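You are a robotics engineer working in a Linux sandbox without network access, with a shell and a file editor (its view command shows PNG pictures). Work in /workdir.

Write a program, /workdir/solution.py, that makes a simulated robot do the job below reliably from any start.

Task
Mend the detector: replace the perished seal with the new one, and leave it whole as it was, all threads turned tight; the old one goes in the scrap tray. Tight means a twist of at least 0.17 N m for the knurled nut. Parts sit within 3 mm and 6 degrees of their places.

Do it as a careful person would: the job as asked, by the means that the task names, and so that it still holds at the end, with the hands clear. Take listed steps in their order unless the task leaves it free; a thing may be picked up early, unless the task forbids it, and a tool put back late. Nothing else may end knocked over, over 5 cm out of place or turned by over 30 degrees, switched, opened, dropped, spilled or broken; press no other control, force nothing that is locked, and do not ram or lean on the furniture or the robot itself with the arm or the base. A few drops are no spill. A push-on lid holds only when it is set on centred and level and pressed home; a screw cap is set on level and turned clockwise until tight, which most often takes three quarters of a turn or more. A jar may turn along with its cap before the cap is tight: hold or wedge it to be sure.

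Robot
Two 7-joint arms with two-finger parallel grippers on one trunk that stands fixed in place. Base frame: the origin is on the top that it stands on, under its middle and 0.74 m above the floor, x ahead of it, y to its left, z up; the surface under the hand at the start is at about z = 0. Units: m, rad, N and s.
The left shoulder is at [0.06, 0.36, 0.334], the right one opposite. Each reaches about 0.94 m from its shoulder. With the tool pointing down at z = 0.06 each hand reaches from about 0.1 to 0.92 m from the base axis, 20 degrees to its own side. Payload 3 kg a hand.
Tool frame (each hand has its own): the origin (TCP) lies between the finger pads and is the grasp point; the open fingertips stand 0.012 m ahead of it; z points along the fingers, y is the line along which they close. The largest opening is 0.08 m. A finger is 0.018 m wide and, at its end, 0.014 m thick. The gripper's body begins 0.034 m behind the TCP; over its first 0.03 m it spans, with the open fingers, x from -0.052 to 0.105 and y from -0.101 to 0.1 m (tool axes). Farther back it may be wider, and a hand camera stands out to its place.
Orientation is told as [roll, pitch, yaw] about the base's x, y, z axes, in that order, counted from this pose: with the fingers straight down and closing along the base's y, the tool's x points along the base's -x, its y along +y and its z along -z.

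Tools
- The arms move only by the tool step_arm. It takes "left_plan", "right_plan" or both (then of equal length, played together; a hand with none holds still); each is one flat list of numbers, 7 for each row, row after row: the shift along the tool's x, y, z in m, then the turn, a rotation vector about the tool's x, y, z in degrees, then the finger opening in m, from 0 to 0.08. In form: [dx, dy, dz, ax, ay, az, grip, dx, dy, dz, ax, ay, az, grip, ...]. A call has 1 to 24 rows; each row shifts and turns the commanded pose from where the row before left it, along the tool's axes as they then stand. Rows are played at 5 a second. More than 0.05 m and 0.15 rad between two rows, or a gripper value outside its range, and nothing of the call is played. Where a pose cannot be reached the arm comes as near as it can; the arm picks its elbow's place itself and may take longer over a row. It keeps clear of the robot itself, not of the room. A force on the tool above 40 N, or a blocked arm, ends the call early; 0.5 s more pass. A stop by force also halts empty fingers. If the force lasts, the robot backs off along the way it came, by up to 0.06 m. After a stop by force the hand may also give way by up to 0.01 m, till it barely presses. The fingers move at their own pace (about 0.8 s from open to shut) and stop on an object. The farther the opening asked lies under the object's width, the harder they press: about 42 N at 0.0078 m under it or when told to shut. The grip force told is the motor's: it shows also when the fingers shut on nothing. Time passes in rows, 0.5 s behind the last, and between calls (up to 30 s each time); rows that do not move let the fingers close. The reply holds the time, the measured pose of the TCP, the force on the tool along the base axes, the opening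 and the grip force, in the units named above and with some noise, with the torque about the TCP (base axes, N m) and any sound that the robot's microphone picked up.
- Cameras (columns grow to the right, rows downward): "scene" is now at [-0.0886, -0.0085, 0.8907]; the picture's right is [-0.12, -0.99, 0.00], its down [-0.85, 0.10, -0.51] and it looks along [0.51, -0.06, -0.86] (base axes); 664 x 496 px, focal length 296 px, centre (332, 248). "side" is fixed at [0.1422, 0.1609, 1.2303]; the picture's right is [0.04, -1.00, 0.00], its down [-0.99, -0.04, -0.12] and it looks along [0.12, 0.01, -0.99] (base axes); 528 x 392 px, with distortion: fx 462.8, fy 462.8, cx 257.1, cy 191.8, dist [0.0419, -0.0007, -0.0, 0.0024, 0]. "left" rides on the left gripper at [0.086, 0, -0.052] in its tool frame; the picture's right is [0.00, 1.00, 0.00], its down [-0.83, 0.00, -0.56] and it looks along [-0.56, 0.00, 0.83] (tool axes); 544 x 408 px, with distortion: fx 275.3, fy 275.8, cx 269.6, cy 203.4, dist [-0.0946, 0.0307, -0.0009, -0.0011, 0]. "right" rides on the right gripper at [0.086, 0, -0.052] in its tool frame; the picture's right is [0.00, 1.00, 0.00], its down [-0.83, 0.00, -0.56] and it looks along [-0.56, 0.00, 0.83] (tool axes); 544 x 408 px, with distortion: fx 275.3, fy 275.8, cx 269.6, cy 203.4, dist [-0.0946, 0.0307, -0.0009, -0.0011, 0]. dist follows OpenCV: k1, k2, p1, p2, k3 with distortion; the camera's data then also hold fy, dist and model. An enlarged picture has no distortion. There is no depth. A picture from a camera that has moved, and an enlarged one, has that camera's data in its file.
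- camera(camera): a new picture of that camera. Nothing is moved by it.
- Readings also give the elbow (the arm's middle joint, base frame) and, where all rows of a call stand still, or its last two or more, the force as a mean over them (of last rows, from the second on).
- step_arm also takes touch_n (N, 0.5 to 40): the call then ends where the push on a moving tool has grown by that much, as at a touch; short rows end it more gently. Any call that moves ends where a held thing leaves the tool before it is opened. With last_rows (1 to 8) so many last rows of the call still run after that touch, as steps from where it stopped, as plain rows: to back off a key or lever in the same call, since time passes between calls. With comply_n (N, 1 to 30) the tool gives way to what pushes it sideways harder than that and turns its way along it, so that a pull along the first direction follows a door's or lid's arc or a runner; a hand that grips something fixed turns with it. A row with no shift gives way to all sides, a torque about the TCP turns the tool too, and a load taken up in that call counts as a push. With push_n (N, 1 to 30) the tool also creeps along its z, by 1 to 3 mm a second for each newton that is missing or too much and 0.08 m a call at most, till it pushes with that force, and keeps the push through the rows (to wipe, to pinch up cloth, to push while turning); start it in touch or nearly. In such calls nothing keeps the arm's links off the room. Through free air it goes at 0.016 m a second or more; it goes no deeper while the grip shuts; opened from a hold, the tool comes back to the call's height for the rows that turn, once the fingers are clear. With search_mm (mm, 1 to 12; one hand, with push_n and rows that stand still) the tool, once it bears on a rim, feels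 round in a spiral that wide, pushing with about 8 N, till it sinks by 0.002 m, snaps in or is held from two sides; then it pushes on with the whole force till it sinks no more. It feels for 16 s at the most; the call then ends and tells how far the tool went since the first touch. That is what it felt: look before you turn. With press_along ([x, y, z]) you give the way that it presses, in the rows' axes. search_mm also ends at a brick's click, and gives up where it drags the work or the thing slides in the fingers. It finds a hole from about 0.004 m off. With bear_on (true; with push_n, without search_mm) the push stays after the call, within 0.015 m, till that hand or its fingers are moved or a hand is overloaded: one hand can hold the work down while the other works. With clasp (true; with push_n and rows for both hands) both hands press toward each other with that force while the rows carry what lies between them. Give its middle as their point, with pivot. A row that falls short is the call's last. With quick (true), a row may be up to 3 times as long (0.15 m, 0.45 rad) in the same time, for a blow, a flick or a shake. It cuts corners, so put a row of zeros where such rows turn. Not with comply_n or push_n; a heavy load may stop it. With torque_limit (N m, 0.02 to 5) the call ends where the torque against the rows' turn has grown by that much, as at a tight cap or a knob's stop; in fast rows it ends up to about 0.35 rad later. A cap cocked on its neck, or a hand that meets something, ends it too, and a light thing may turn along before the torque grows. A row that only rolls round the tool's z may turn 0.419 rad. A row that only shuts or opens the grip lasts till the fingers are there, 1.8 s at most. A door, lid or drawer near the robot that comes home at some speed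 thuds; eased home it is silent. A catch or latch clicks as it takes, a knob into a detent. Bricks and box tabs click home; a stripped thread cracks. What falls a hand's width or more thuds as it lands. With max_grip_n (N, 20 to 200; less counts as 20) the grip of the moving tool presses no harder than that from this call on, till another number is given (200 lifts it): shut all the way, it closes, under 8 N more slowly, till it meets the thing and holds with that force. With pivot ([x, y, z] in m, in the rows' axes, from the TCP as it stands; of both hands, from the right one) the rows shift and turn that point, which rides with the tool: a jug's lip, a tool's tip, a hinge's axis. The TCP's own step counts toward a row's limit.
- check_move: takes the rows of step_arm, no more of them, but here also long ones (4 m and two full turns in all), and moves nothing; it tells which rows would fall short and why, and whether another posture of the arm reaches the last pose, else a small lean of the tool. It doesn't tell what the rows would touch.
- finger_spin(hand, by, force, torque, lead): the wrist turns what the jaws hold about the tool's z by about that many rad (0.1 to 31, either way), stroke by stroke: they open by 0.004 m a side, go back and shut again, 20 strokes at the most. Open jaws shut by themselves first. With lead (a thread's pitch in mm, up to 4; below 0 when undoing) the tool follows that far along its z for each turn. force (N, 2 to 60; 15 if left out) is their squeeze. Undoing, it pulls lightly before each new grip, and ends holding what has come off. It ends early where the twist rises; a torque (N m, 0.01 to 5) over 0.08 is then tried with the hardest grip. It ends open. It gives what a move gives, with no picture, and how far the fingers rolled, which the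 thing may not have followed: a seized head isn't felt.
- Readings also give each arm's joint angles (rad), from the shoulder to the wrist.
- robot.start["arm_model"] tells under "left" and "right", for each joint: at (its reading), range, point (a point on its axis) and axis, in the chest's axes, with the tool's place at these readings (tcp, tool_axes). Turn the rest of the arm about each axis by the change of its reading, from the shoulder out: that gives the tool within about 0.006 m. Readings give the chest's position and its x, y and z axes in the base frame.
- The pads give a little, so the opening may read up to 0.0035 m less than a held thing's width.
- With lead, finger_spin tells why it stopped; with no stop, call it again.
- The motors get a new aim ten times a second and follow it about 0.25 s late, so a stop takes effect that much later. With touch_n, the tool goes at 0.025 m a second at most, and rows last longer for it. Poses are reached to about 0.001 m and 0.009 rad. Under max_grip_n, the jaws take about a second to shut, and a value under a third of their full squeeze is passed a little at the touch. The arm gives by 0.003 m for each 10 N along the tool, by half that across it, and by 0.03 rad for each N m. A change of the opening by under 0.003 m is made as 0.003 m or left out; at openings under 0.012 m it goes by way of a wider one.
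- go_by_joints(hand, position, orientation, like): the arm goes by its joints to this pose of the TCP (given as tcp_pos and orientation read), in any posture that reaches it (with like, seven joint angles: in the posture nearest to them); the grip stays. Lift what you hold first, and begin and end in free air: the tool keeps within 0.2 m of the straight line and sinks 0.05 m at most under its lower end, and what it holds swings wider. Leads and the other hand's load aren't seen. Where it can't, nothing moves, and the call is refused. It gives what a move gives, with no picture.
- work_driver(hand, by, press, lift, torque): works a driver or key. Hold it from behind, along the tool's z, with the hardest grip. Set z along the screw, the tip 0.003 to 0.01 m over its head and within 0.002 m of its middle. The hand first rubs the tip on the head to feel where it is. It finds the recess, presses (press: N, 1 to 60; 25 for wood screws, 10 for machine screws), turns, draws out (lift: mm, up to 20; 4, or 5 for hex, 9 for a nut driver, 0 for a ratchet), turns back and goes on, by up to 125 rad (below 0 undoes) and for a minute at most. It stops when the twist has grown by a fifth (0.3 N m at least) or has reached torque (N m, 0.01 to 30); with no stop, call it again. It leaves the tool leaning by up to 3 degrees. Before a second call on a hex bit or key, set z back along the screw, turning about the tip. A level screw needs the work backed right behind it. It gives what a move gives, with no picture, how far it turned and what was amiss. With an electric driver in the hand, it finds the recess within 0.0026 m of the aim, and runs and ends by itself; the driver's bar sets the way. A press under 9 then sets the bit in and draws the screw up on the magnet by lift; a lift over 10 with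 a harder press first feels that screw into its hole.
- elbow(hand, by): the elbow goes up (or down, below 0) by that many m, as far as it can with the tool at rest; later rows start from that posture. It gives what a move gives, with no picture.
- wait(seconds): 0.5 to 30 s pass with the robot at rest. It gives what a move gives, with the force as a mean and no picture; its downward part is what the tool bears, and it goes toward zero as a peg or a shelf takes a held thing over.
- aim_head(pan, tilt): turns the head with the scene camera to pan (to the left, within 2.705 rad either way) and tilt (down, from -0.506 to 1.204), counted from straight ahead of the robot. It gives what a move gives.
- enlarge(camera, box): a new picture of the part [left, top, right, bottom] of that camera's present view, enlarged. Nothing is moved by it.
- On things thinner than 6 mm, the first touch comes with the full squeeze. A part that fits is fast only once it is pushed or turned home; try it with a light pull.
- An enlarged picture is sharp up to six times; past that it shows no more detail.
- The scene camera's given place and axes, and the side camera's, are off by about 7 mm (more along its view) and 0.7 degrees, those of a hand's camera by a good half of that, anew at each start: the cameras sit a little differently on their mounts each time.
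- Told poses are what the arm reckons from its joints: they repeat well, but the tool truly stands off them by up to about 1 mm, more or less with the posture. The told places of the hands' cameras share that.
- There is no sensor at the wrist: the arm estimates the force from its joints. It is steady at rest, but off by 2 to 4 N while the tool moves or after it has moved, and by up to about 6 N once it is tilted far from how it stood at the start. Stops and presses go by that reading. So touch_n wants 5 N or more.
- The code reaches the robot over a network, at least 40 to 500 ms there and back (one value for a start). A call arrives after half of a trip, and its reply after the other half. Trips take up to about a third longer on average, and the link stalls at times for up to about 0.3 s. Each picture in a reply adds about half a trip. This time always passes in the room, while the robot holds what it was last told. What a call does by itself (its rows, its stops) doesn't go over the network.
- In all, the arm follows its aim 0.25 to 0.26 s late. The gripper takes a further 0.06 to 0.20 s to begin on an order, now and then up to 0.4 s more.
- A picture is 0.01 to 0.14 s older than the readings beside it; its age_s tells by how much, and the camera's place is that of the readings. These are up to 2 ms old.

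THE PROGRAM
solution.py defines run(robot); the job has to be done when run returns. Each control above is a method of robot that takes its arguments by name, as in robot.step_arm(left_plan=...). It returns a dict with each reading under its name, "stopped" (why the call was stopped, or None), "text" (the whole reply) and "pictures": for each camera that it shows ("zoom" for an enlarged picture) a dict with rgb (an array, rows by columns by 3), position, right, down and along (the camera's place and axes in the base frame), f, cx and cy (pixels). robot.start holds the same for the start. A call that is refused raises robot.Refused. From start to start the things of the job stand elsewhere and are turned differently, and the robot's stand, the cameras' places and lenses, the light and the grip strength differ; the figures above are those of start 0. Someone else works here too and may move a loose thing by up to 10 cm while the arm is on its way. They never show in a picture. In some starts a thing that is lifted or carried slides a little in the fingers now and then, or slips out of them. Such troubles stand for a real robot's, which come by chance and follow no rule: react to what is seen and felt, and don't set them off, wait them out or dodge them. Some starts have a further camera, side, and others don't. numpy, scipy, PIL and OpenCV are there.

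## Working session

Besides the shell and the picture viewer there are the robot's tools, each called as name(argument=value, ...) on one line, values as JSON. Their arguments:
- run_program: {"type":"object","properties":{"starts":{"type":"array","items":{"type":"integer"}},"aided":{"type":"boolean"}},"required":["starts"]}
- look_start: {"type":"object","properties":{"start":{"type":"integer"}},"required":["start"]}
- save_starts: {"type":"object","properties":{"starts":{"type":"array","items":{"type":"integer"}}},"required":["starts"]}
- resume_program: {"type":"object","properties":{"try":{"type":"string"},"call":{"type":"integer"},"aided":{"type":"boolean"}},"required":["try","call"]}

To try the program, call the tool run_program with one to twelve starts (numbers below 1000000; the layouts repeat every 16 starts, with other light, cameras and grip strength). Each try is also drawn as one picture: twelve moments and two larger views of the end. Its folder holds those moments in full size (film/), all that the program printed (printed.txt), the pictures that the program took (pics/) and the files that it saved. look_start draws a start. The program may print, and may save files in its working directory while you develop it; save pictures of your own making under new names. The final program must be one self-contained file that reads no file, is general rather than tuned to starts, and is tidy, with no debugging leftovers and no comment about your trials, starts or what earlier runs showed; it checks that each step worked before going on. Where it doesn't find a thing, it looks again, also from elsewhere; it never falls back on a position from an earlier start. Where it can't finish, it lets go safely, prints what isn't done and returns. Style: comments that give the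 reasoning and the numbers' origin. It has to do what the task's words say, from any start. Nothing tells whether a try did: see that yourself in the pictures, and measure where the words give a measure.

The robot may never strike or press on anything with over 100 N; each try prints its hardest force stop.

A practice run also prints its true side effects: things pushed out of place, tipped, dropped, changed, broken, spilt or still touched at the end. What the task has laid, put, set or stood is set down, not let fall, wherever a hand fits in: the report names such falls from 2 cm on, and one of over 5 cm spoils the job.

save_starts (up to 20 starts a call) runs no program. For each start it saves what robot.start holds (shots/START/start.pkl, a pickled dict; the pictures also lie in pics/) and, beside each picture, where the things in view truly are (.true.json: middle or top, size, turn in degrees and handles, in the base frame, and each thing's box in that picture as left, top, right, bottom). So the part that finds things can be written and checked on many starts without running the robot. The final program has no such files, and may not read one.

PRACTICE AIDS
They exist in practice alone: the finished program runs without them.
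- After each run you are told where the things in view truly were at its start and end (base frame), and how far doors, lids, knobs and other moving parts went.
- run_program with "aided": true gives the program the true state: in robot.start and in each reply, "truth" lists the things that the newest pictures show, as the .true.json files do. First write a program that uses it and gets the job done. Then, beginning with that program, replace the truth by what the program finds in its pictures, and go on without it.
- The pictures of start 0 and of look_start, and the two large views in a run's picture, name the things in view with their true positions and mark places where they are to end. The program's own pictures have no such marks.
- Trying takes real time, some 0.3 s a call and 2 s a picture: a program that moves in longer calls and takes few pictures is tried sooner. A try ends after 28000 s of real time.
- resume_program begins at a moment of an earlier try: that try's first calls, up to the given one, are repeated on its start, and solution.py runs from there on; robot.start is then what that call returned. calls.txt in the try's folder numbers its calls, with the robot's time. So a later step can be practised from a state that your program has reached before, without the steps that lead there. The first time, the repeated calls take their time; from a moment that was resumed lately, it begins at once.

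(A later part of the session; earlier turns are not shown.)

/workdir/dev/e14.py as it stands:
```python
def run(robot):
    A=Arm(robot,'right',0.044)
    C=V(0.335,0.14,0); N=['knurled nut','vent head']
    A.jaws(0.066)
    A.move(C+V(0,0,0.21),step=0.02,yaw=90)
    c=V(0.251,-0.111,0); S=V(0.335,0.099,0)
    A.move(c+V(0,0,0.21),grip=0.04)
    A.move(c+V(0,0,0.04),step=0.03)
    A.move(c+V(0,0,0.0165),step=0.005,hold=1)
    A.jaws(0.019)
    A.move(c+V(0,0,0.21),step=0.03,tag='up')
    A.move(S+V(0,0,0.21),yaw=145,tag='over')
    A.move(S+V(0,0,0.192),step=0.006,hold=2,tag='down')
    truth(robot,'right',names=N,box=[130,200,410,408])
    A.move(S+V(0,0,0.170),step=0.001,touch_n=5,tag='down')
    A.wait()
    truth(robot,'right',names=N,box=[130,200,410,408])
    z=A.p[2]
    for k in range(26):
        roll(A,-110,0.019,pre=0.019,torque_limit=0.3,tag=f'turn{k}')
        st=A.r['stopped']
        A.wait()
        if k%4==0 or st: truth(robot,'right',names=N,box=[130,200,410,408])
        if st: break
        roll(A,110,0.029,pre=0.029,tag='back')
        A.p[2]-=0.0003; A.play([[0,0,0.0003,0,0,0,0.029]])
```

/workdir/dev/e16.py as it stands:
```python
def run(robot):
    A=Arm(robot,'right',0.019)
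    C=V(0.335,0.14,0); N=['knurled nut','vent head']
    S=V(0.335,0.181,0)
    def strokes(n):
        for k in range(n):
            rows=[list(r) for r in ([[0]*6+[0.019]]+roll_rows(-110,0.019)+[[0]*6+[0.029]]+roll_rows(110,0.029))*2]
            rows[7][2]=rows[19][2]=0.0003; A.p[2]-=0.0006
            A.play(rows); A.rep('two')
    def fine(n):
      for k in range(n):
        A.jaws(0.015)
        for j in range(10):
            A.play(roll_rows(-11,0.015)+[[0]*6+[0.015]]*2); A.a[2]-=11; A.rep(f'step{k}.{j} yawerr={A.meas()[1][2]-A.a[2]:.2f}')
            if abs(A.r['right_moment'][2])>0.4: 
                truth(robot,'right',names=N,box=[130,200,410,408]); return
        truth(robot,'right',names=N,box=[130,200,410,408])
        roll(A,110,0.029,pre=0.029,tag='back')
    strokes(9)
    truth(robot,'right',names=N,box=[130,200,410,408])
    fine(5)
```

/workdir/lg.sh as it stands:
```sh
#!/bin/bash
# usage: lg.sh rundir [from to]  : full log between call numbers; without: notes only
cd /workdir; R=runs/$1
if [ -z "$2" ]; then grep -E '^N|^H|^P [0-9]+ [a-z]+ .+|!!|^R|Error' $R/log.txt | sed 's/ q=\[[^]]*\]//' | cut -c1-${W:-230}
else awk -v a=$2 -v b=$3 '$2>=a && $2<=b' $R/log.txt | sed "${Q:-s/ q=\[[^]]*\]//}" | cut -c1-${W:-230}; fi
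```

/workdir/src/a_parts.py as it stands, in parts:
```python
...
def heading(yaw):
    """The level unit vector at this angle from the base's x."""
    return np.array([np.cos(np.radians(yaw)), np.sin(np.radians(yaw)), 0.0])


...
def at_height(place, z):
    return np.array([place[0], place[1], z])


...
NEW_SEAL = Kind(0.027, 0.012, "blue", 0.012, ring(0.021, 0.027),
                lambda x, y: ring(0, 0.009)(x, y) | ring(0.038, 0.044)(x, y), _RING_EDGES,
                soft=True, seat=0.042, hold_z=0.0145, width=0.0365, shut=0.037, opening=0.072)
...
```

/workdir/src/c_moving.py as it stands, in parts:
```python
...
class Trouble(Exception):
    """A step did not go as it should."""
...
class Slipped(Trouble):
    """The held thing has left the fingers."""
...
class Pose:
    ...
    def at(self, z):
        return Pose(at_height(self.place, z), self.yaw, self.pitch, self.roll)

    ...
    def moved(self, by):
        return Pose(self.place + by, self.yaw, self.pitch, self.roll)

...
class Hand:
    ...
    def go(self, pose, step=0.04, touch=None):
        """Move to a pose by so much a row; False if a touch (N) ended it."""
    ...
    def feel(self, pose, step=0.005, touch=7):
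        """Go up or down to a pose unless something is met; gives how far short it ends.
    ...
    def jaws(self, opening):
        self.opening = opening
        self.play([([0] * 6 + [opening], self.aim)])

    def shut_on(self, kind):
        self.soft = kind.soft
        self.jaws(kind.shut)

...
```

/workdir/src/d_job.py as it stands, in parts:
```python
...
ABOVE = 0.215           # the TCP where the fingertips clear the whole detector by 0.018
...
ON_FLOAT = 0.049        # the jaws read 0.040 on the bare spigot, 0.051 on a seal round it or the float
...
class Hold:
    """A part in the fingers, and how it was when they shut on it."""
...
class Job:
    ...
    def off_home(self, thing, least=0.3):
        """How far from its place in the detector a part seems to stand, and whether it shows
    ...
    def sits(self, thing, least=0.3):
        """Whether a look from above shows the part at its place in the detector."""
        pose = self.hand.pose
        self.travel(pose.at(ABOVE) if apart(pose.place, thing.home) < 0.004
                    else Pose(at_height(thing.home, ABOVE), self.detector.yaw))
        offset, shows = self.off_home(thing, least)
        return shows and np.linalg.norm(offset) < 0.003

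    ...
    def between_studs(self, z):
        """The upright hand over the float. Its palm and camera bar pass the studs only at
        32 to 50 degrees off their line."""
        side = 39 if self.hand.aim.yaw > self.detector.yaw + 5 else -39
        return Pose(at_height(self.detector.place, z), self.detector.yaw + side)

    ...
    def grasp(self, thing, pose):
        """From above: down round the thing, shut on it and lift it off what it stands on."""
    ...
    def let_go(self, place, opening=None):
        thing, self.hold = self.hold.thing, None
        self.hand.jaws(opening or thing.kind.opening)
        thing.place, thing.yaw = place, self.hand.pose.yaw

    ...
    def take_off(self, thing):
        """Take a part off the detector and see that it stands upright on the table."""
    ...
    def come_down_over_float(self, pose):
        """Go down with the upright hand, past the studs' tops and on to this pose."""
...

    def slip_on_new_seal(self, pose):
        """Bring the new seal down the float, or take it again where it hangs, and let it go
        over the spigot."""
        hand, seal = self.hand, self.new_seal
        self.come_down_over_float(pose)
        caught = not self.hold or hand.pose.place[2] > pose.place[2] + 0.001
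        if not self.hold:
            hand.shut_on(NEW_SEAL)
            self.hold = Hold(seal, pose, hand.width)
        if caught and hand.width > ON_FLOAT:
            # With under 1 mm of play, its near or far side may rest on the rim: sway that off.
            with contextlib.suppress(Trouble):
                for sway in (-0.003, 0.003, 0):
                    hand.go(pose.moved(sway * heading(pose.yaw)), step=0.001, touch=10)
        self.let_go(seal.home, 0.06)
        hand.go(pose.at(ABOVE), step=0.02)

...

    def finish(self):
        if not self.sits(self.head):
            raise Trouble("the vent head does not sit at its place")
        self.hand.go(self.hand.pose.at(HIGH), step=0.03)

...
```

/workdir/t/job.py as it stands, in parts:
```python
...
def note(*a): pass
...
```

```bash
cd /workdir && cat src/b_seeing.py
```

```text
# ---------------------------------------------------------------------------- seeing

def sample(image, pixels):
    """The image's values at an array of (column, row), zero outside it."""
    flat = pixels.reshape(-1, 2).astype(np.float32)
    padded = np.pad(flat, ((0, -len(flat) % 1024), (0, 0))).reshape(-1, 1024, 2)  # remap's limit
    values = cv2.remap(image, padded, None, cv2.INTER_LINEAR)
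    return values.reshape(-1, *image.shape[2:])[:len(flat)].reshape(
        pixels.shape[:-1] + image.shape[2:])


class View:
    """One picture without distortion, with its camera."""

    def __init__(self, picture, table=None):
        self.told_axes = Rotation.from_matrix(
            np.array([picture[k] for k in ("right", "down", "along")], float)).as_matrix()
        self.told_place = np.array(picture["position"], float)
        self.focal, self.middle = picture["f"], np.array([picture["cx"], picture["cy"]])
        self.set_mount(np.zeros(6))
        rgb = cv2.GaussianBlur(np.asarray(picture["rgb"], np.float32), (0, 0), 0.8)
        # Ratios of the channels do not change with shade. Edges are judged on a flatter
        # logarithm, since the grain would rule in the dark.
        logs = np.log(rgb + 2)
        self.warm, self.gold = logs[..., 0] - logs[..., 1], logs[..., 1] - logs[..., 2]
        self.light = logs[..., 1]
        self.tones = np.log(rgb + 15)
        self.open = np.ones(rgb.shape[:2], np.float32)      # 0 where the fingers are
        self.table = table                                  # the bare top's warm, gold, light

    def set_mount(self, mount, shift=0.0):
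        """Correct the told camera by its mount's error, a shift and a turn (rad) in its own
        axes, and by a shift in the base frame."""
        self.axes = Rotation.from_rotvec(mount[3:]).as_matrix() @ self.told_axes
        self.place = self.told_place + mount[:3] @ self.told_axes + shift

    def pixel(self, points):
        local = (points - self.place) @ self.axes.T
        return self.middle + self.focal * local[..., :2] / np.maximum(local[..., 2:], 1e-3)

    def hide(self, corners):
        hull = cv2.convexHull(np.clip(self.pixel(corners), -4000, 4000).astype(np.int32))
        cv2.fillConvexPoly(self.open, hull, 0.0)

    def learn_table(self):
        """Most of what lies in front of the robot is bare top, so the median is its colour."""
        pixels = self.pixel(grid((0.33, 0), 0.3, 0.01, 0))
        seen = pixels[sample(self.open, pixels) > 0.99]
        self.table = [np.median(sample(m, seen)) for m in (self.warm, self.gold, self.light)]

    def colour(self, name):
        """How surely each pixel has this colour. The bounds leave room for a camera's cast
        (about 0.1 in warm and gold) and for brass that glare has washed out."""
        warm, gold = self.warm - self.table[0], self.gold - self.table[1]
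        blue = ramp(-self.warm - self.gold, 0.3, 0.7)
        not_orange = ramp(self.warm, 0.72, 0.58)
        return {
            "blue": lambda: blue,
            "red": lambda: ramp(self.warm - self.gold, 0.4, 0.7),
            "brass": lambda: ramp(self.gold - self.warm, 0.15, 0.4) * not_orange,
            "tan": lambda: ramp(gold, 0.04, 0.12) * ramp(gold, 0.6, 0.45) * not_orange,
            "grey": lambda: ramp(-warm - gold, 0.1, 0.26) * (1 - blue),
            "table": lambda: (ramp(np.hypot(warm, 0.7 * gold), 0.22, 0.14)
                              * ramp(self.light - self.table[2], 0.85, 0.7)),
        }[name]().astype(np.float32)

    def share(self, name, points):
        """The share of these points that has this colour; up to half may be out of view."""
        pixels = self.pixel(points)
        seen = sample(self.open, pixels)
        return float((sample(self.colour(name), pixels) * seen).mean() / max(seen.mean(), 0.5))

    def spot(self, kind, near, reach, foot=0.0, count=4):
        """Where within reach the colours suit a thing that stands on this height, best
        first: the picture is redrawn from above at the height of the thing's top face."""
        cell = min(0.004, kind.radius / 8)
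        points = grid(near, reach + kind.radius + 0.03, cell, foot + kind.face_z)
        pixels = self.pixel(points)
        seen = (sample(self.open, pixels) > 0.99).astype(np.float32)
        painted = sample(self.colour(kind.colour), pixels) * seen
        stamp = grid((0, 0), kind.radius + 0.022, cell, 0)
        yaws = [0] if kind.round else np.arange(0, 180, 7.5)
        scores = []
        for yaw in yaws:
            x, y = stamp @ heading(yaw), stamp @ heading(yaw + 90)
            means = []
            for region in (kind.face(x, y), kind.around(x, y)):
                kernel = (region / region.sum()).astype(np.float32)
                means.append(cv2.filter2D(painted, -1, kernel)
                             / np.maximum(cv2.filter2D(seen, -1, kernel), 0.75))
            scores.append(means[0] - means[1])
        best, which = np.max(scores, axis=0), np.argmax(scores, axis=0)
        found = []
        while len(found) < count and best.max() > 0.35:
            at = np.unravel_index(best.argmax(), best.shape)
            if apart(points[at], near) < reach:
                found.append(Thing("", kind, at_height(points[at], foot), yaws[which[at]], best[at]))
            best[np.linalg.norm(points - points[at], axis=-1) < kind.radius * 1.2] = 0
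        return found

    def contrast(self, pixels, across, step):
        """How much the tones change over two steps across an edge."""
        change = sample(self.tones, pixels + step * across) - sample(self.tones, pixels - step * across)
        return np.linalg.norm(change, axis=-1)

    def fit(self, edges, place, axes, spans, frame=np.eye(3)):
        """Lay a thing's edges on the picture's, starting from this place and these axes.

        spans tells how far it may lie off along and about the frame's axes (0: not at all).
        Gives the six offsets found and the share of the edges that the picture bears out.
        """
        spans = np.array(spans, float)
        free = np.flatnonzero(spans)

        def posed(offsets, points):
            turn = frame @ Rotation.from_rotvec(offsets[..., 3:], degrees=True).as_matrix() @ frame.T
            return (points @ np.swapaxes(turn @ axes, -1, -2)
                    + (place + offsets[..., :3] @ frame.T)[..., None, :])

        def visible(offsets):
            points, ahead, out = (posed(offsets, edges[:, 0] + e)
                                  for e in (0, 1e-4 * edges[:, 1], edges[:, 2]))
            pixels = self.pixel(points)
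            across = (self.pixel(ahead) - pixels) @ [[0, 1], [-1, 0]]
            across /= np.linalg.norm(across, axis=1, keepdims=True) + 1e-12
            keep = ((np.sum((out - points) * (self.place - points), axis=1) > 0)
                    & (sample(self.open, pixels) > 0.99))
            return edges[keep, 0], pixels[keep], across[keep]

        offsets = np.zeros(6)
        points, pixels, across = visible(offsets)
        if len(points) < 24:
            return offsets, 0.0
        # First try the whole range, in steps that move the edges by 2.5 pixels.
        rates = [np.abs(np.sum((self.pixel(posed(np.eye(6)[i] * spans[i] / 100, points)) - pixels)
                               * across, axis=1)).mean() * 100 for i in free]
        steps = [np.linspace(-1, 1, 1 + 2 * int(np.clip(r / 2.0, 1, 14))) for r in rates]
        trials = np.zeros((np.prod([len(s) for s in steps]), 6))
        trials[:, free] = np.stack(np.meshgrid(*steps), axis=-1).reshape(-1, len(free)) * spans[free]
        strength = self.contrast(self.pixel(posed(trials, points[::2])), across[::2], 2.5)
        offsets = trials[np.mean(strength / (strength + 0.3), axis=1).argmax()]
        # Then draw each edge point to the nearest strong edge, over an ever shorter way.
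        for way in (5.0, 3.0, 2.0):
            points, pixels, across = visible(offsets)
            if len(points) < 24:
                return offsets, 0.0
            slides = np.linspace(-1.5, 1.5, 31) * way
            strength = self.contrast(pixels[:, None] + slides[:, None] * across[:, None],
                                     across[:, None], 1.0)
            best = (strength * np.exp(-0.5 * (slides / way) ** 2)).argmax(axis=1)
            weight = ramp(strength[np.arange(len(best)), best], 0.06, 0.2)

            def misses(values):
                offsets[free] = values * spans[free]
                moved = np.sum((self.pixel(posed(offsets, points)) - pixels) * across, axis=1)
                return np.r_[(moved - slides[best]) * weight, 0.3 * values]

            miss = misses(least_squares(misses, offsets[free] / spans[free], loss="cauchy").x)
        return offsets, float(np.mean(weight * (abs(miss[:len(weight)]) < 1.5 * weight + 1e-9)))

    def refine(self, thing, span=0.008, turn=8.0):
        """The thing as its edges place it, taken to stand level on the same height."""
        offsets, score = self.fit(thing.kind.edges, thing.place, turned(yaw=thing.yaw),
                                  [span, span, 0, 0, 0, 0 if thing.kind.round else turn])
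        return Thing(thing.name, thing.kind, thing.place + offsets[:3], thing.yaw + offsets[5], score)

    def refine_nut(self, seen):
        """How a loose nut lies: the way up that puts its hole on a dark spot, else on its side.
        The hole has a fifth of the face's light at most, 1.5 on the logarithm."""
        def hole_shows(nut):
            hole, face = (sample(self.light, self.pixel(nut.place + circle(r, NUT.height)[:, 0]))
                          for r in (0.0018, 0.0058))
            return np.median(face) - np.median(hole) > 0.9

        ways = [nut for nut in (self.refine(replace(seen, kind=kind)) for kind in (NUT, NUT_OVER))
                if hole_shows(nut)]
        ways = ways or [self.refine(replace(seen, kind=NUT_ON_SIDE, yaw=yaw), 0.012)
                        for yaw in range(0, 360, 15)]
        return max(ways, key=lambda nut: nut.score)


def calibrate(views, detector):
    """The hand camera's mounting error and the detector's place and yaw, from pictures of the
    two nuts taken from different sides and heights: a camera error turns with the hand,
    the nuts do not. Also gives the misfit in pixels."""
    sightings = []
    for view in views:
        view.set_mount(np.zeros(6))
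        for side in (-1, 1):
            near = detector.place + side * STUD * heading(detector.yaw)
            for nut in view.spot(NUT, near, 0.022, NUT.seat, count=1):
                # The camera is off most along its view, so the nut's distance is left free too.
                top = nut.place + NUT.height * UP
                sight = Rotation.align_vectors([view.place - top], [UP])[0].as_matrix()
                offsets, score = view.fit(NUT.edges, nut.place, np.eye(3), [0.006, 0.006, 0.012, 0, 0, 0], sight)
                if score > 0.45:
                    sightings.append((view, side, view.pixel(top + sight @ offsets[:3])))
    if len(sightings) < 8:
        return np.zeros(6), detector.place, detector.yaw, np.inf

    def misses(x):
        # The told spread, 4 mm (more along the view) and 0.4 degrees, weighs as 0.5 px.
        out = [x[:3] / [0.008, 0.008, 0.014], x[3:6] / 0.014]
        for view, side, pixel in sightings:
            view.set_mount(x[:6])
            top = at_height(x[6:8], NUT.seat + NUT.height) + side * STUD * heading(x[8])
            out.append(view.pixel(top) - pixel)
        return np.concatenate(out)

    best = least_squares(misses, np.r_[np.zeros(6), detector.place[:2], detector.yaw],
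                         loss="soft_l1", x_scale=[1e-3] * 8 + [1]).x
    return best[:6], at_height(best[6:8], 0), best[8], float(np.median(abs(misses(best)[6:])))
```

```bash
cd /workdir && sed -n 270,640p src/d_job.py
```

```text
    def room(self, points, *left_out):
        """The least distance from these points (last two axes) to anything on the table."""
        gaps = [thing_gap(points, t) for t in self.others(*left_out)] + [self.top.gap(points) + 0.005]
        return np.min(gaps, axis=0).min(axis=-1)

    def first_in_reach(self, poses, what, way=lambda pose: [pose.at(ABOVE)]):
        start = self.hand.pose
        for pose in poses[:40]:
            if self.hand.can_reach([start.at(max(ABOVE, start.place[2])), *way(pose), pose]):
                return pose
        raise OutOfReach(f"{what} is out of reach")

    def best_grasp(self, thing, tip=False):
        """The grasp with room enough round the hand and the least turning. The hand leans
        only to get at a thing in a tight place, or to tip a fallen nut towards its hub."""
        kind, easy = thing.kind, easy_yaw(thing.place)
        yaws = (easy + np.arange(-135, 136, 15) if kind.round
                else nearest_angle(thing.yaw, easy) + np.array([0, -180, 180]))
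        choices = []
        for yaw in yaws[abs(yaws - easy) < 140]:
            flipped = not kind.round and abs(nearest_angle(yaw, thing.yaw) - thing.yaw) > 90
            for pitch in ((0, *ASLANT) if not tip else TIPPING if kind.round else [TIPPING[int(flipped)]]):
                pose = grasp_pose(kind, thing.place, yaw, pitch)
                room = self.room(hand_points(pose, kind.opening), thing, self.tray if thing.kind.radius < 0.02 else None)
                if room > 0.001:
                    choices.append((min(room, 0.025) - 2e-5 * abs(yaw - self.hand.aim.yaw)
                                    - 0.017 * (pitch != 0) - 0.018 * (flipped and kind is HEAD), pose))
        return self.first_in_reach([pose for _, pose in sorted(choices, key=lambda c: -c[0])], f"the {thing.name}")

    def between_studs(self, z):
        """The upright hand over the float. Its palm and camera bar pass the studs only at
        32 to 50 degrees off their line."""
        side = 39 if self.hand.aim.yaw > self.detector.yaw + 5 else -39
        return Pose(at_height(self.detector.place, z), self.detector.yaw + side)

    def laying_pose(self, place, yaw):
        """The pose in which the held thing just stands on this place."""
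        kind, pitch = self.hold.thing.kind, self.hold.pose.pitch
        if kind is OLD_SEAL:
            return scrap_pose(place, yaw)
        pitch = min((0, *ASLANT, *TIPPING), key=lambda planned: abs(planned - pitch))
        if pitch in TIPPING:
            pitch = sum(TIPPING) - pitch    # tipped by 70 degrees, a nut falls the other 20
        return grasp_pose(kind, place, yaw, pitch)

    def parking_pose(self):
        """Where to stand the held thing: near the detector, out of the way of later steps."""
        kind = self.hold.thing.kind
        spots = grid(self.detector.place, 0.45, 0.025, 0).reshape(-1, 3)
        # A fallen nut needs room all round for the leaning hand that is to tip it.
        spots = spots[self.room(spots[:, None]) > (0.12 if kind in FALLEN else kind.radius + 0.025)]
        free = np.array([block_gap(self.kept_free, s, 0, 0, 0, kind.radius, kind.height).min() for s in spots])
        # Close to its shoulder or the trunk the arm is cramped; past the detector it leans over it.
        from_shoulder = np.linalg.norm(spots - SHOULDER, axis=1)
        cost = (np.linalg.norm(spots - self.detector.place, axis=1) + 20 * np.maximum(0.03 - free, 0)
                + 0.3 * ~self.top.inland(spots)
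                + 2 * np.maximum(0.33 - from_shoulder, 0) + 3 * np.maximum(0.15 - spots[:, 0], 0)
                + 2 * np.maximum(from_shoulder - apart(self.detector.place, SHOULDER), 0))
        choices = []
        for i in np.argsort(cost)[:80]:
            for side in (0, -30, 30, -60, 60, -90, 90):
                pose = self.laying_pose(spots[i], easy_yaw(spots[i]) + side)
                tight = max(0.03 - self.room(hand_points(pose, kind.opening)), 0)
                choices.append((cost[i] + 10 * tight + 3e-4 * abs(pose.yaw - self.hand.aim.yaw), pose))
        return self.first_in_reach([pose for _, pose in sorted(choices, key=lambda c: c[0])], "every free place")

    def sideways_grasp(self):
        """The nearly level grasp of the seal on its seat. The hand comes in 38 degrees off
        the studs' line, where the fingers pass on both sides of one stud, and stays 0.012
        short of the axis, since its palm meets that stud at 0.010."""
        poses = []
        for way in self.detector.yaw + np.array([38, -38, 142, -142]):
            place = at_height(self.detector.place - 0.012 * heading(way), 0.0552)
            poses += [Pose(place, nearest_angle(way - 180, easy_yaw(place)), SIDEWAYS)]

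        def worth(pose):
            room = self.room(hand_points(pose, OLD_SEAL.opening), *[t for t in self.things if t is not self.tray])
            # The wrist likes the fingers to point 30 degrees left of the line from the shoulder,
            # or more; further right, its fifth joint comes to its end.
            return min(room, 0.012) - 5e-5 * ((pose.yaw + 195 - easy_yaw(pose.place)) % 360)

        return self.first_in_reach(sorted(poses, key=worth, reverse=True), "the perished seal",
                                   lambda pose: [self.upright(pose), pose.at(0.225)])

    @staticmethod
    def upright(pose):
        """The pose over the studs from which the hand tilts to this one: tilting uses up
        some of the last joint's range."""
        yaw = pose.yaw + np.clip(easy_yaw(pose.place) - pose.yaw, -70, 70)
        return Pose(at_height(pose.place, 0.225), yaw)

    def tray_pose(self):
        """Where the hand lays the seal in the tray, along one of the tray's sides."""
        yaws = nearest_angle(self.tray.yaw, self.hand.aim.yaw, 90) + np.arange(-180, 181, 90)
        poses = [scrap_pose(at_height(self.tray.place, TRAY_FLOOR), yaw) for yaw in yaws]

        def worth(pose):
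            return (min(self.room(hand_points(pose, 0.058), self.tray), 0.02)
                    - 3e-5 * abs(pose.yaw - self.hand.aim.yaw))

        return self.first_in_reach(sorted(poses, key=worth, reverse=True), "the scrap tray")

    def keep_room(self):
        """Note where the hand will be for the seals, so that nothing is parked there."""
        tray = [scrap_pose(self.tray.place, self.tray.yaw + turn) for turn in (0, 90, 180, 270)]
        self.kept_free = np.concatenate(
            [hand_points(self.sideways_grasp(), 0.08), hand_points(self.best_grasp(self.new_seal), 0.08)]
            + [hand_points(pose, 0.06) for pose in tray])

    # ----------------------------------------------------------------- handling

    def travel(self, goal):
        """Go up, across and down to a pose, no higher than it takes to clear everything."""
        start = self.hand.pose

        def gaps(pose):
            points = hand_points(pose, self.hand.opening)
            if self.hold:
                kind = self.hold.thing.kind
                foot = circle(kind.radius, -kind.hold_z - 0.005, count=12)[:, 0] + pose.place
                points = np.concatenate([points, foot])
            return np.array([min(thing_gap(points, t).min() for t in self.others()), self.top.gap(points).min()])

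        if apart(start.place, goal.place) > 0.01 or abs(start.angles - goal.angles).max() > 5:
            lowest = max(start.place[2], goal.place[2])
            for z in np.arange(lowest, max(lowest, CEILING) + 0.001, 0.01):
                way = np.array([gaps(p) for p in [start.at(z)] + start.at(z).towards(goal.at(z), 0.015, 10)])
                # Things that are only guessed to be tall may stand as near as at the ends.
                if way[:, 0].min() > 0.014 and way[:, 1].min() >= min(0.015, way[0, 1], way[-1, 1]):
                    break
            if z > start.place[2] + 0.002:
                self.hand.go(start.at(z))
            if z > goal.place[2] + 0.002:
                self.hand.go(goal.at(z))
        self.hand.go(goal, step=0.03)

    def come_over(self, plan):
        """Go high over a planned pose and look round; plan anew if things have been moved."""
        for _ in range(3):
            pose = plan()
            self.travel(pose.at(ABOVE + 0.01))
            if not self.notice_moves():
                break
        return pose

    def holds(self, kind):
        least = kind.width - (0.012 if kind.soft else 0.003)
        return self.hand.grips and least < self.hand.width < kind.width + 0.003

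    def slide_in_hand(self):
        """How far the held part has slid down in the fingers, to about a millimetre."""
        kind, pose = self.hold.thing.kind, self.hand.pose
        view = self.look(at=pose.place, half=kind.radius + 0.015)
        view.open[:] = 1                # the fingers are beside the part, not in front of it
        offsets, score = view.fit(kind.edges, pose.place - (kind.hold_z + 0.003) * UP, pose.axes @ DOWNWARD,
                                  [0, 0, 0.008, 0, 0, 0])
        note("depth", self.hold.thing.name, 3 - offsets[2] * 1000, score)
        return 0.003 - offsets[2] if score > 0.25 else 0.0

    def take_hold(self, thing):
        if not self.holds(thing.kind):
            raise Trouble(f"the fingers did not get the {thing.name}")
        self.hold = Hold(thing, self.hand.pose, self.hand.width)

    def check_hold(self):
        """After a slip the jaws may shut on something else, such as the tube's gasket alone."""
        kind = self.hold.thing.kind
        if not self.holds(kind) or not kind.soft and abs(self.hand.width - self.hold.width) > 0.001:
            raise Slipped(f"the {self.hold.thing.name} has slipped")

    def grasp(self, thing, pose):
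        """From above: down round the thing, shut on it and lift it off what it stands on."""
        hand, kind = self.hand, thing.kind
        over = pose.at(thing.place[2] + kind.height + 0.02)
        hand.opening = kind.opening
        self.travel(over.at(np.clip(hand.pose.place[2], over.place[2], over.place[2] + 0.025)))
        hand.settle(over)
        # A part that has fallen back may hang high on the detector: then the palm meets it.
        if hand.feel(pose) > 0.003 and not thing.on_detector:
            raise Trouble(f"the fingers met something on the way down to the {thing.name}")
        hand.shut_on(kind)
        self.take_hold(thing)
        if hand.feel(pose.at(hand.pose.place[2] + 0.035), touch=15) > 0.003:
            raise Slipped(f"the {thing.name} does not come up")
        self.check_hold()

    def let_go(self, place, opening=None):
        thing, self.hold = self.hold.thing, None
        self.hand.jaws(opening or thing.kind.opening)
        thing.place, thing.yaw = place, self.hand.pose.yaw

    def lower(self, pose):
        """Bring the held part straight down until it bears, slowly over the last 8 mm;
        gives how far that is above the pose."""
        if not self.hand.feel(pose.raised(0.008)):
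            self.hand.go(pose.raised(-0.005), step=0.0012, touch=6)
            if self.hand.pose.place[2] > pose.place[2] + 0.002:
                self.hand.feel(pose.raised(-0.005), step=0.0012)
        note("above", self.hold.thing.name, self.hand.pose.place[2] - pose.place[2])
        return self.hand.pose.place[2] - pose.place[2]

    def park(self):
        """Stand the held part on a free place."""
        thing, pose = self.hold.thing, self.come_over(self.parking_pose)
        note("park", thing.name, pose.place, pose.yaw)
        self.hand.go(pose.raised(0.04), step=0.03)
        self.check_hold()
        if self.lower(pose) > 0.016:
            raise Trouble(f"the {thing.name} met something on its way to the table")
        self.let_go(at_height(pose.place, 0))
        self.hand.go(pose.at(thing.kind.height + HOVER), step=0.02)

    def put_on(self, pose, feel_from):
        """Carry the held part over its pose on the detector and lower it until it bears there."""
        hand, thing = self.hand, self.hold.thing
        self.travel(pose.at(max(ABOVE, STUD_TOP + thing.kind.hold_z + 0.02)))
        self.check_hold()
        pose = pose.raised(self.slide_in_hand())
        hand.settle(pose.raised(feel_from))
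        if self.lower(pose) > 0.003:
            hand.feel_in()
        self.check_hold()
        note("seated", thing.name, hand.pose.place - pose.place)
        return hand.pose.place[2] < pose.place[2] + 0.004

    def recover(self, trouble):
        """After a trouble: put back what has slipped, rise and take an easy posture."""
        hand = self.hand
        if self.hold and (isinstance(trouble, Slipped) or not self.holds(self.hold.thing.kind)):
            thing, taken, here = self.hold.thing, self.hold.pose, hand.pose
            in_place = apart(here.place, taken.place) < 0.005
            if in_place and hand.grips and here.pitch < SIDEWAYS - 5:
                with contextlib.suppress(Slipped):
                    hand.feel(taken, step=0.002)
            if in_place or not hand.grips:
                # It has fallen straight down: onto its seat if over that, else to the table.
                over_home = apart(here.place, thing.home) < 0.016
                self.let_go(thing.place if in_place else thing.home if over_home else at_height(here.place, 0))
        if self.hold is None and hand.grips:
            hand.jaws(min(hand.width + 0.015, 0.08))
        with contextlib.suppress(OutOfReach):   # as high as the arm gets
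            if hand.pose.place[2] < ABOVE and hand.feel(hand.pose.at(ABOVE), touch=15):
                raise Trouble("the hand is caught")
            hand.go(hand.pose.at(CEILING))
        hand.unwind()

    # --------------------------------------------------------------------- nuts

    def round_nut(self, nut, z):
        """Bring the open jaws down round a nut on its stud, square to the head's boss."""
        hand, pose = self.hand, Pose(at_height(nut.home, z), self.detector.yaw)
        hand.opening = NUT.opening
        self.travel(pose.at(ABOVE))
        hand.settle(pose.at(0.195))
        if hand.feel(pose) > 0.002:
            raise Trouble("the fingers met something on the way down to a nut")
        hand.opening = NUT_FREE
        return pose

    def aside(self, pose, angle):
        return Pose(pose.place, self.detector.yaw + angle)

    def leave_nut(self, pose):
        """Turn square again before rising: aslant, the palm may reach under the other shoulder."""
        self.hand.go(pose)
        self.hand.go(pose.at(ABOVE), step=0.02)

    def feel_studs(self):
        """The camera is off by 1 to 2 mm, too much for turning a nut. Jaws that shut on a
        fixed nut draw the hand to its middle: twice, crosswise, that gives its place to 0.2 mm."""
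        studs = []
        for nut in self.nuts[::-1]:
            pose, across, distances = self.round_nut(nut, NUT.seat + NUT.hold_z + 0.001), [], []
            for angle in (45, -45):
                self.hand.go(self.aside(pose, angle))
                self.hand.shut_on(NUT)
                if not self.holds(NUT):
                    raise Trouble("a nut is not where it was seen")
                across.append(self.hand.pose.axes[:2, 1])
                distances.append(across[-1] @ self.hand.pose.place[:2])
                self.hand.jaws(NUT_FREE)
            studs.insert(0, at_height(np.linalg.solve(across, distances), 0))
            self.leave_nut(pose)
        centre, line = (studs[0] + studs[1]) / 2, studs[1] - studs[0]
        note("felt", centre * 1000, np.linalg.norm(line) * 1000, np.degrees(np.arctan2(line[1], line[0])))
        if abs(np.linalg.norm(line) - 2 * STUD) > 0.002 or apart(centre, self.detector.place) > 0.005:
            raise Trouble("the studs do not feel to be where they were seen")
        self.shifts["right"] += centre - self.detector.place
        self.set_detector(centre, nearest_angle(np.degrees(np.arctan2(line[1], line[0])), self.detector.yaw))
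        self.keep_room()

    def spin_nut(self, way, strokes, lead=PITCH, shut=NUT.shut):
        """Strokes of grip, turn, open and turn back (way 1 undoes), following the thread."""
        self.hand.twist(strokes * [(shut, way * STROKE, way * lead * STROKE / 360),
                                   (NUT_FREE, -way * STROKE, 0)])

    def unscrew(self, nut):
        """Run a nut off its thread and lift it; a light pull tells whether it is free."""
        hand = self.hand
        pose = self.round_nut(nut, nut.place[2] + NUT.hold_z)
        hand.go(self.aside(pose, -STROKE / 2))
        hand.shut_on(NUT)
        if not self.holds(NUT):
            nut.place = at_height(nut.place, 0)
            raise Trouble("a nut is no longer on its stud")
        loose = nut.home + THREAD * UP
        if nut.place[2] < loose[2]:
            self.spin_nut(1, 1, shut=0.0)       # the hardest grip breaks it loose
            self.spin_nut(1, round(THREAD / PITCH * 360 / STROKE) - 1)
        nut.place = loose
        for _ in range(8):
            hand.go(Pose(loose + NUT.hold_z * UP, self.detector.yaw - STROKE / 2))
            self.spin_nut(1, 1, lead=0)
            hand.twist([(NUT.shut, STROKE, 0)])
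            self.take_hold(nut)
            if not hand.feel(self.hold.pose.raised(0.012), step=0.002, touch=8):
                hand.go(hand.pose.at(ABOVE), step=0.005, touch=15)
                return self.check_hold()
            note("still on")
            hand.go(self.hold.pose, step=0.002, touch=7)
            self.let_go(loose, NUT_FREE)
        raise Trouble("a nut does not come off")

    def screw_on(self, nut):
        """Set the held nut on its stud and run it down to a turn short of the head, which
        would tilt if one nut were tight before the other is on."""
        hand, loose = self.hand, nut.home + THREAD * UP
        if not self.put_on(grasp_pose(NUT, loose, self.detector.yaw + STROKE / 2), 0.016):
            # A nut that cannot be lifted again has caught the thread, wherever the hand is.
            if not hand.feel(hand.pose.raised(0.012), step=0.002, touch=8):
                raise Trouble("a nut does not go onto its stud")
        hand.twist([(NUT.shut, -STROKE, 0)])
        self.let_go(nut.home, NUT_FREE)
        hand.go(Pose(loose + NUT.hold_z * UP, self.detector.yaw + STROKE / 2))
        self.spin_nut(-1, 17)

    def run_down(self, nut):
        """Turn a nut the rest of the way onto the head, where the twist rises from nothing.
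        Slowly, since pads that skid fast over the knurl jolt the hand."""
        pose = self.round_nut(nut, NUT.seat + NUT.hold_z)
        for _ in range(12):
            self.hand.go(self.aside(pose, STROKE / 2))
            self.hand.twist([(NUT.shut, -STROKE, 0)], pace=5)
            twist = self.hand.let_twist_go(NUT_FREE)
            note("snug", twist)
            if twist > 0.06:
                break
        self.leave_nut(pose)

    def tighten(self, nut):
        """Turn a nut with the hardest grip until the pads skid, then measure the twist that
        it holds. That rises and falls with each rib of the knurl, so try at several angles."""
        hand = self.hand
        self.fit(nut)
        for _ in range(4):
            pose = self.round_nut(nut, NUT.seat + NUT.hold_z)
            hand.go(self.aside(pose, 50))
            hand.twist([(0.0, -100, 0), (NUT_FREE, 100, 0)], pace=6)
            for _ in range(8):
                hand.twist([(0.0, -12, 0)], pace=4)
                twist = hand.let_twist_go(NUT_FREE)
                note("twist", twist)
                if twist >= TIGHT:
                    break
            self.leave_nut(pose)
            if twist >= TIGHT and self.sits(nut):
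                return
            self.run_down(nut)
        raise Trouble("a nut does not get tight")

    # -------------------------------------------------------------------- steps
```

```bash
cd /workdir && cat exp/e16.py; echo ------; cat exp/e14.py; echo -----; cat mk.sh ns.sh build.sh; diff old/src_064/d_job.py src/d_job.py
```

```text
def run(robot):
    job=restore(robot); hand=job.hand; hand.soft=True; hand.opening=0.037
    job.hold=Hold(job.new_seal,hand.pose,hand.width)
    pose=job.between_studs(0.0712)
    off=pose.moved(OFF[0]*1e-3*heading(pose.yaw)+OFF[1]*1e-3*heading(pose.yaw+90))
    hand.settle(pose.at(0.135)); hand.feel(pose.at(0.085),step=0.003)
    hand.go(off.at(0.085)); hand.go(off,step=0.002); job.look()
    job.let_go(job.new_seal.home,0.06); hand.go(pose.at(ABOVE),step=0.02)
    job.attempt('new seal on', job.fit_new_seal)
    job.look()
------

def run(robot):
    job=restore(robot)
    job.attempt('new seal on', job.fit_new_seal)
    job.look()
-----
#!/bin/bash
# mk.sh exp/file.py [RUN N]: solution = sources + state of look N + experiment (redefines run) + proxy
cd /workdir
echo > /tmp/state.py
if [ -n "$2" ]; then cd /workdir; python3 - $2 $3 > /tmp/state.py <<'P'
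import json,sys
L=list(map(json.loads,open(f'/workdir/runs/{sys.argv[1]}/looks.jsonl')))
l=[l for l in L if l['n']<=int(sys.argv[2]) and l['camera']=='right'][-1]
lf=[t['centre'] for k in L for t in (k['truth'] or []) if t['name']=='leaflet']
sc=[k['shift'] for k in L if k['camera']=='scene']
l.pop('truth'); l['leaflet']=lf[0] if lf else None; l['scene']=sc[-1] if sc else None
exec(open('/workdir/t/job.py').read())
import zlib,base64
try: l['bare']=base64.b64encode(zlib.compress(rebuild(sys.argv[1]).top.bare.tobytes())).decode()
except Exception as e: print('# no map',repr(e))
print('STATE =',l)
P
fi
cat src/[a-z]_*.py /tmp/state.py dev/restore.py $1 dev/proxy.py > solution.py; python3 -c "import ast;ast.parse(open('/workdir/solution.py').read())"
#!/bin/bash
cd /workdir; R=$(ls runs | tail -1); ./lg.sh $R 0 200 | awk '/^[PHN]/ || /!!/ || ($1=="m" && $7+0<76 && $7+0>60)' | grep -v '^P [12] ' | grep -v 'right $' | sed -E "s/\{'touch_n': [0-9]+\}//; s/Mz=\S+ //; s/ t=\S+//" | cut -c1-110
#!/bin/bash
cd /workdir; cat src/[a-z]_*.py dev/proxy.py > solution.py; python3 -c "import ast;ast.parse(open('/workdir/solution.py').read())"
860a861
>         caught = not self.hold or hand.pose.place[2] > pose.place[2] + 0.001
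864c865
<         if hand.width > ON_FLOAT:       # on the float it is round again and forces the jaws open
---
>         if caught and hand.width > ON_FLOAT:
```

```bash
cd /workdir && python3 - <<'E'
import re
s=open('src/d_job.py').read()
a=s.index('    def slip_on_new_seal(self, pose):')
b=s.index('    def finish(self):')
new='''    def slip_on_new_seal(self):
        """The palm meets the float at 0.070, with the seal 0.003 past the spigot's rim. From
        there the spigot guides it the last 0.015."""
        hand, pose = self.hand, self.between_studs(0.0712)
        self.come_down_over_float(pose)
        if hand.pose.place[2] > pose.place[2] + 0.0005 and hand.width > ON_FLOAT:
            # With under 1 mm of play, its near or far side may rest on the rim: sway that off.
            with contextlib.suppress(Trouble):
                for sway in (-0.003, 0.003, 0):
                    hand.go(pose.moved(sway * heading(pose.yaw)), step=0.001, touch=10)
        self.let_go(self.new_seal.home, 0.06)
        hand.go(pose.at(ABOVE), step=0.02)

    def free_new_seal(self):
        """Shut the jaws on a seal that hangs aslant. That shakes down one that is partly on
        the spigot. One that is wedged on the rim is lifted off, to be taken level again."""
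        hand, pose = self.hand, self.between_studs(0.0712)
        hand.opening = 0.06
        self.come_down_over_float(pose)
        hand.shut_on(NEW_SEAL)
        note("free", hand.width)
        if hand.width > ON_FLOAT:
            self.hold = Hold(self.new_seal, pose, hand.width)
            if hand.feel(pose.at(0.135), step=0.003, touch=15):
                raise Slipped("the new seal does not come up")
        else:
            hand.jaws(0.06)
        hand.go(pose.at(ABOVE), step=0.01)

    def fit_new_seal(self):
        seal = self.new_seal
        for _ in range(4):
            if self.hold or not seal.on_detector:
                self.grasp(seal, self.take_off(seal))
                self.slip_on_new_seal()
            if self.sits(seal, 0.5):
                return
            if not self.off_home(seal, 0)[1]:
                seal.place = at_height(seal.home, 0)
                raise Trouble("the new seal is not on the float")
            self.free_new_seal()
        raise Trouble("the new seal does not lie on its seat")

'''
open('src/d_job.py','w').write(s[:a]+new+s[b:])
E
(cat exp/e16.py; echo "OFF=(2.5,0)") > /tmp/x.py; ./mk.sh /tmp/x.py 064_start64 212
```

```text
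(no output)
```

resume_program(try="064_start64", call=212, aided=true)

```text
start 64: the program ran to its end; ended at 493 s after 52 calls; force stops 0; side effects: none; picture: runs/069_start64/film.png
truly, at the start (base frame, m): detector float middle [0.335, 0.14, 0.073], turned -90.0 degrees; seal middle [0.379, -0.017, 0.006], turned -127.0 degrees; sight tube middle [0.335, 0.14, 0.094], turned -90.0 degrees; vent head middle [0.335, 0.14, 0.164], turned -90.0 degrees; knurled nut middle [0.335, 0.181, 0.163], turned -90.0 degrees; knurled nut middle [0.335, 0.099, 0.163], turned -90.0 degrees; perished seal middle [0.335, 0.14, 0.048], turned -90.0 degrees; scrap tray top [0.459, -0.23, 0.004], turned -122.0 degrees; scrap tray middle [0.459, -0.23, 0.011], turned -122.0 degrees; leaflet middle [0.572, 0.515, 0.133], turned -81.0 degrees
truly, at the end (base frame, m): detector float middle [0.335, 0.14, 0.073], turned -90.0 degrees; seal middle [0.335, 0.14, 0.048], turned -146.0 degrees; sight tube middle [0.21, 0.015, 0.04], turned -88.0 degrees; top gasket middle [0.21, 0.015, 0.082], turned -88.0 degrees; vent head middle [0.186, 0.191, 0.021], turned -148.0 degrees; knurled nut middle [0.459, 0.04, 0.008], turned 104.0 degrees; knurled nut middle [0.186, 0.089, 0.008], turned 138.0 degrees; perished seal middle [0.46, -0.231, 0.01], turned -77.0 degrees; scrap tray top [0.459, -0.23, 0.004], turned -122.0 degrees; leaflet middle [0.572, 0.515, 0.133], turned -81.0 degrees; scrap tray middle [0.459, -0.23, 0.011], turned -122.0 degrees
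```

```bash
cd /workdir && ./ns.sh
```

```text
m 7 7 [336.6 142.5 73.3] [0.1 0.1 51.0] F[-2.8 -2.0 4.1] w=52.7 gf=41.0   
P 8 right seal[336 142 64]t8
H 8 seal [0.7 0.1 0.8] tilt 8 w 52.7
m 9 1 [336.7 142.4 73.3] [0.2 0.0 51.0] F[-1.7 -0.6 0.1] w=59.5 gf=0.1   
N 10 STEP new seal on
P 12 right seal[336 142 60]t20
N 12 sits new seal [2.0755 5.2314 0.    ] 0 0.3177 0.7044
N 13 sits new seal [1.9742 5.2823 0.    ] 0 0.3476 0.7055
m 18 7 [335.5 140.3 71.5] [-0.1 -0.1 50.8] F[-1.7 -1.2 0.0] w=59.5 gf=0.0   
m 19 1 [335.1 140.6 71.5] [0.0 -0.1 50.8] F[-2.7 1.1 -1.6] w=52.7 gf=40.7   
N 19 free 0.0527
m 20 22 [335.2 140.5 125.2] [-0.1 -0.2 50.8] F[-1.7 -0.7 -0.2] w=37.4 gf=2.7  !! stopped in row 19 (right hand
P 26 right seal[360 -33 211]t20
H 26 seal [-1.7 0.5 5.6] tilt 20 w 37.4
N 26 moved? scrap tray [ 0.4599 -0.2304  0.    ] [ 0.4759 -0.1944  0.    ] 0.5991642 0
N 26 park new seal [ 0.36   -0.0348  0.0145] 62.32
N 31 above new seal 0.0035
P 35 right seal[361 -33 6]
N 35 close new seal [ 0.36   -0.0348  0.    ] (([ 0.3613 -0.0328  0.    ] 0 1 ))
m 47 7 [334.9 140.6 71.6] [0.0 0.0 50.9] F[-2.6 -1.9 1.0] w=51.7 gf=41.5   
m 48 1 [334.9 140.6 71.6] [0.0 0.0 50.9] F[-2.6 -1.6 1.0] w=59.5 gf=0.1   
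P 51 right seal[335 140 48]
N 51 sits new seal [-0.506  -0.5803  0.    ] 0 0.6753 0.6826
```

```bash
cd /workdir && ./mk.sh exp/e14.py 062_start54 218
```

```text
(no output)
```

resume_program(try="062_start54", call=218, aided=true)

```text
start 54: the program ran to its end; ended at 763 s after 225 calls; force stops 0; side effects: none; picture: runs/070_start54/film.png
truly, at the start (base frame, m): detector float middle [0.335, 0.14, 0.073], turned -90.0 degrees; seal middle [0.353, -0.003, 0.006], turned -176.0 degrees; sight tube middle [0.335, 0.14, 0.094], turned -90.0 degrees; vent head middle [0.335, 0.14, 0.164], turned -90.0 degrees; knurled nut middle [0.335, 0.181, 0.163], turned -90.0 degrees; knurled nut middle [0.335, 0.099, 0.163], turned -90.0 degrees; perished seal middle [0.335, 0.14, 0.048], turned -90.0 degrees; scrap tray top [0.398, -0.196, 0.004], turned -112.0 degrees; leaflet middle [0.502, 0.358, 0.133], turned -83.0 degrees; scrap tray middle [0.398, -0.196, 0.011], turned -112.0 degrees
truly, at the end (base frame, m): detector float middle [0.337, 0.138, 0.075], turned -91.0 degrees; seal middle [0.338, 0.137, 0.06], turned 164.0 degrees; sight tube middle [0.185, 0.016, 0.04], turned -84.0 degrees; top gasket middle [0.185, 0.016, 0.082], turned -84.0 degrees; vent head middle [0.186, 0.19, 0.021], turned -148.0 degrees; knurled nut middle [0.46, 0.04, 0.008], turned 70.0 degrees; knurled nut middle [0.185, 0.09, 0.008], turned 122.0 degrees; perished seal middle [0.408, -0.2, 0.01], turned -67.0 degrees; scrap tray top [0.398, -0.196, 0.004], turned -112.0 degrees; scrap tray middle [0.398, -0.196, 0.011], turned -112.0 degrees
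new seal on: a part has slipped out of the fingers
new seal on: the new seal does not lie on its seat
new seal on: the new seal does not lie on its seat
new seal on: the new seal does not lie on its seat
new seal on: the new seal does not lie on its seat
```

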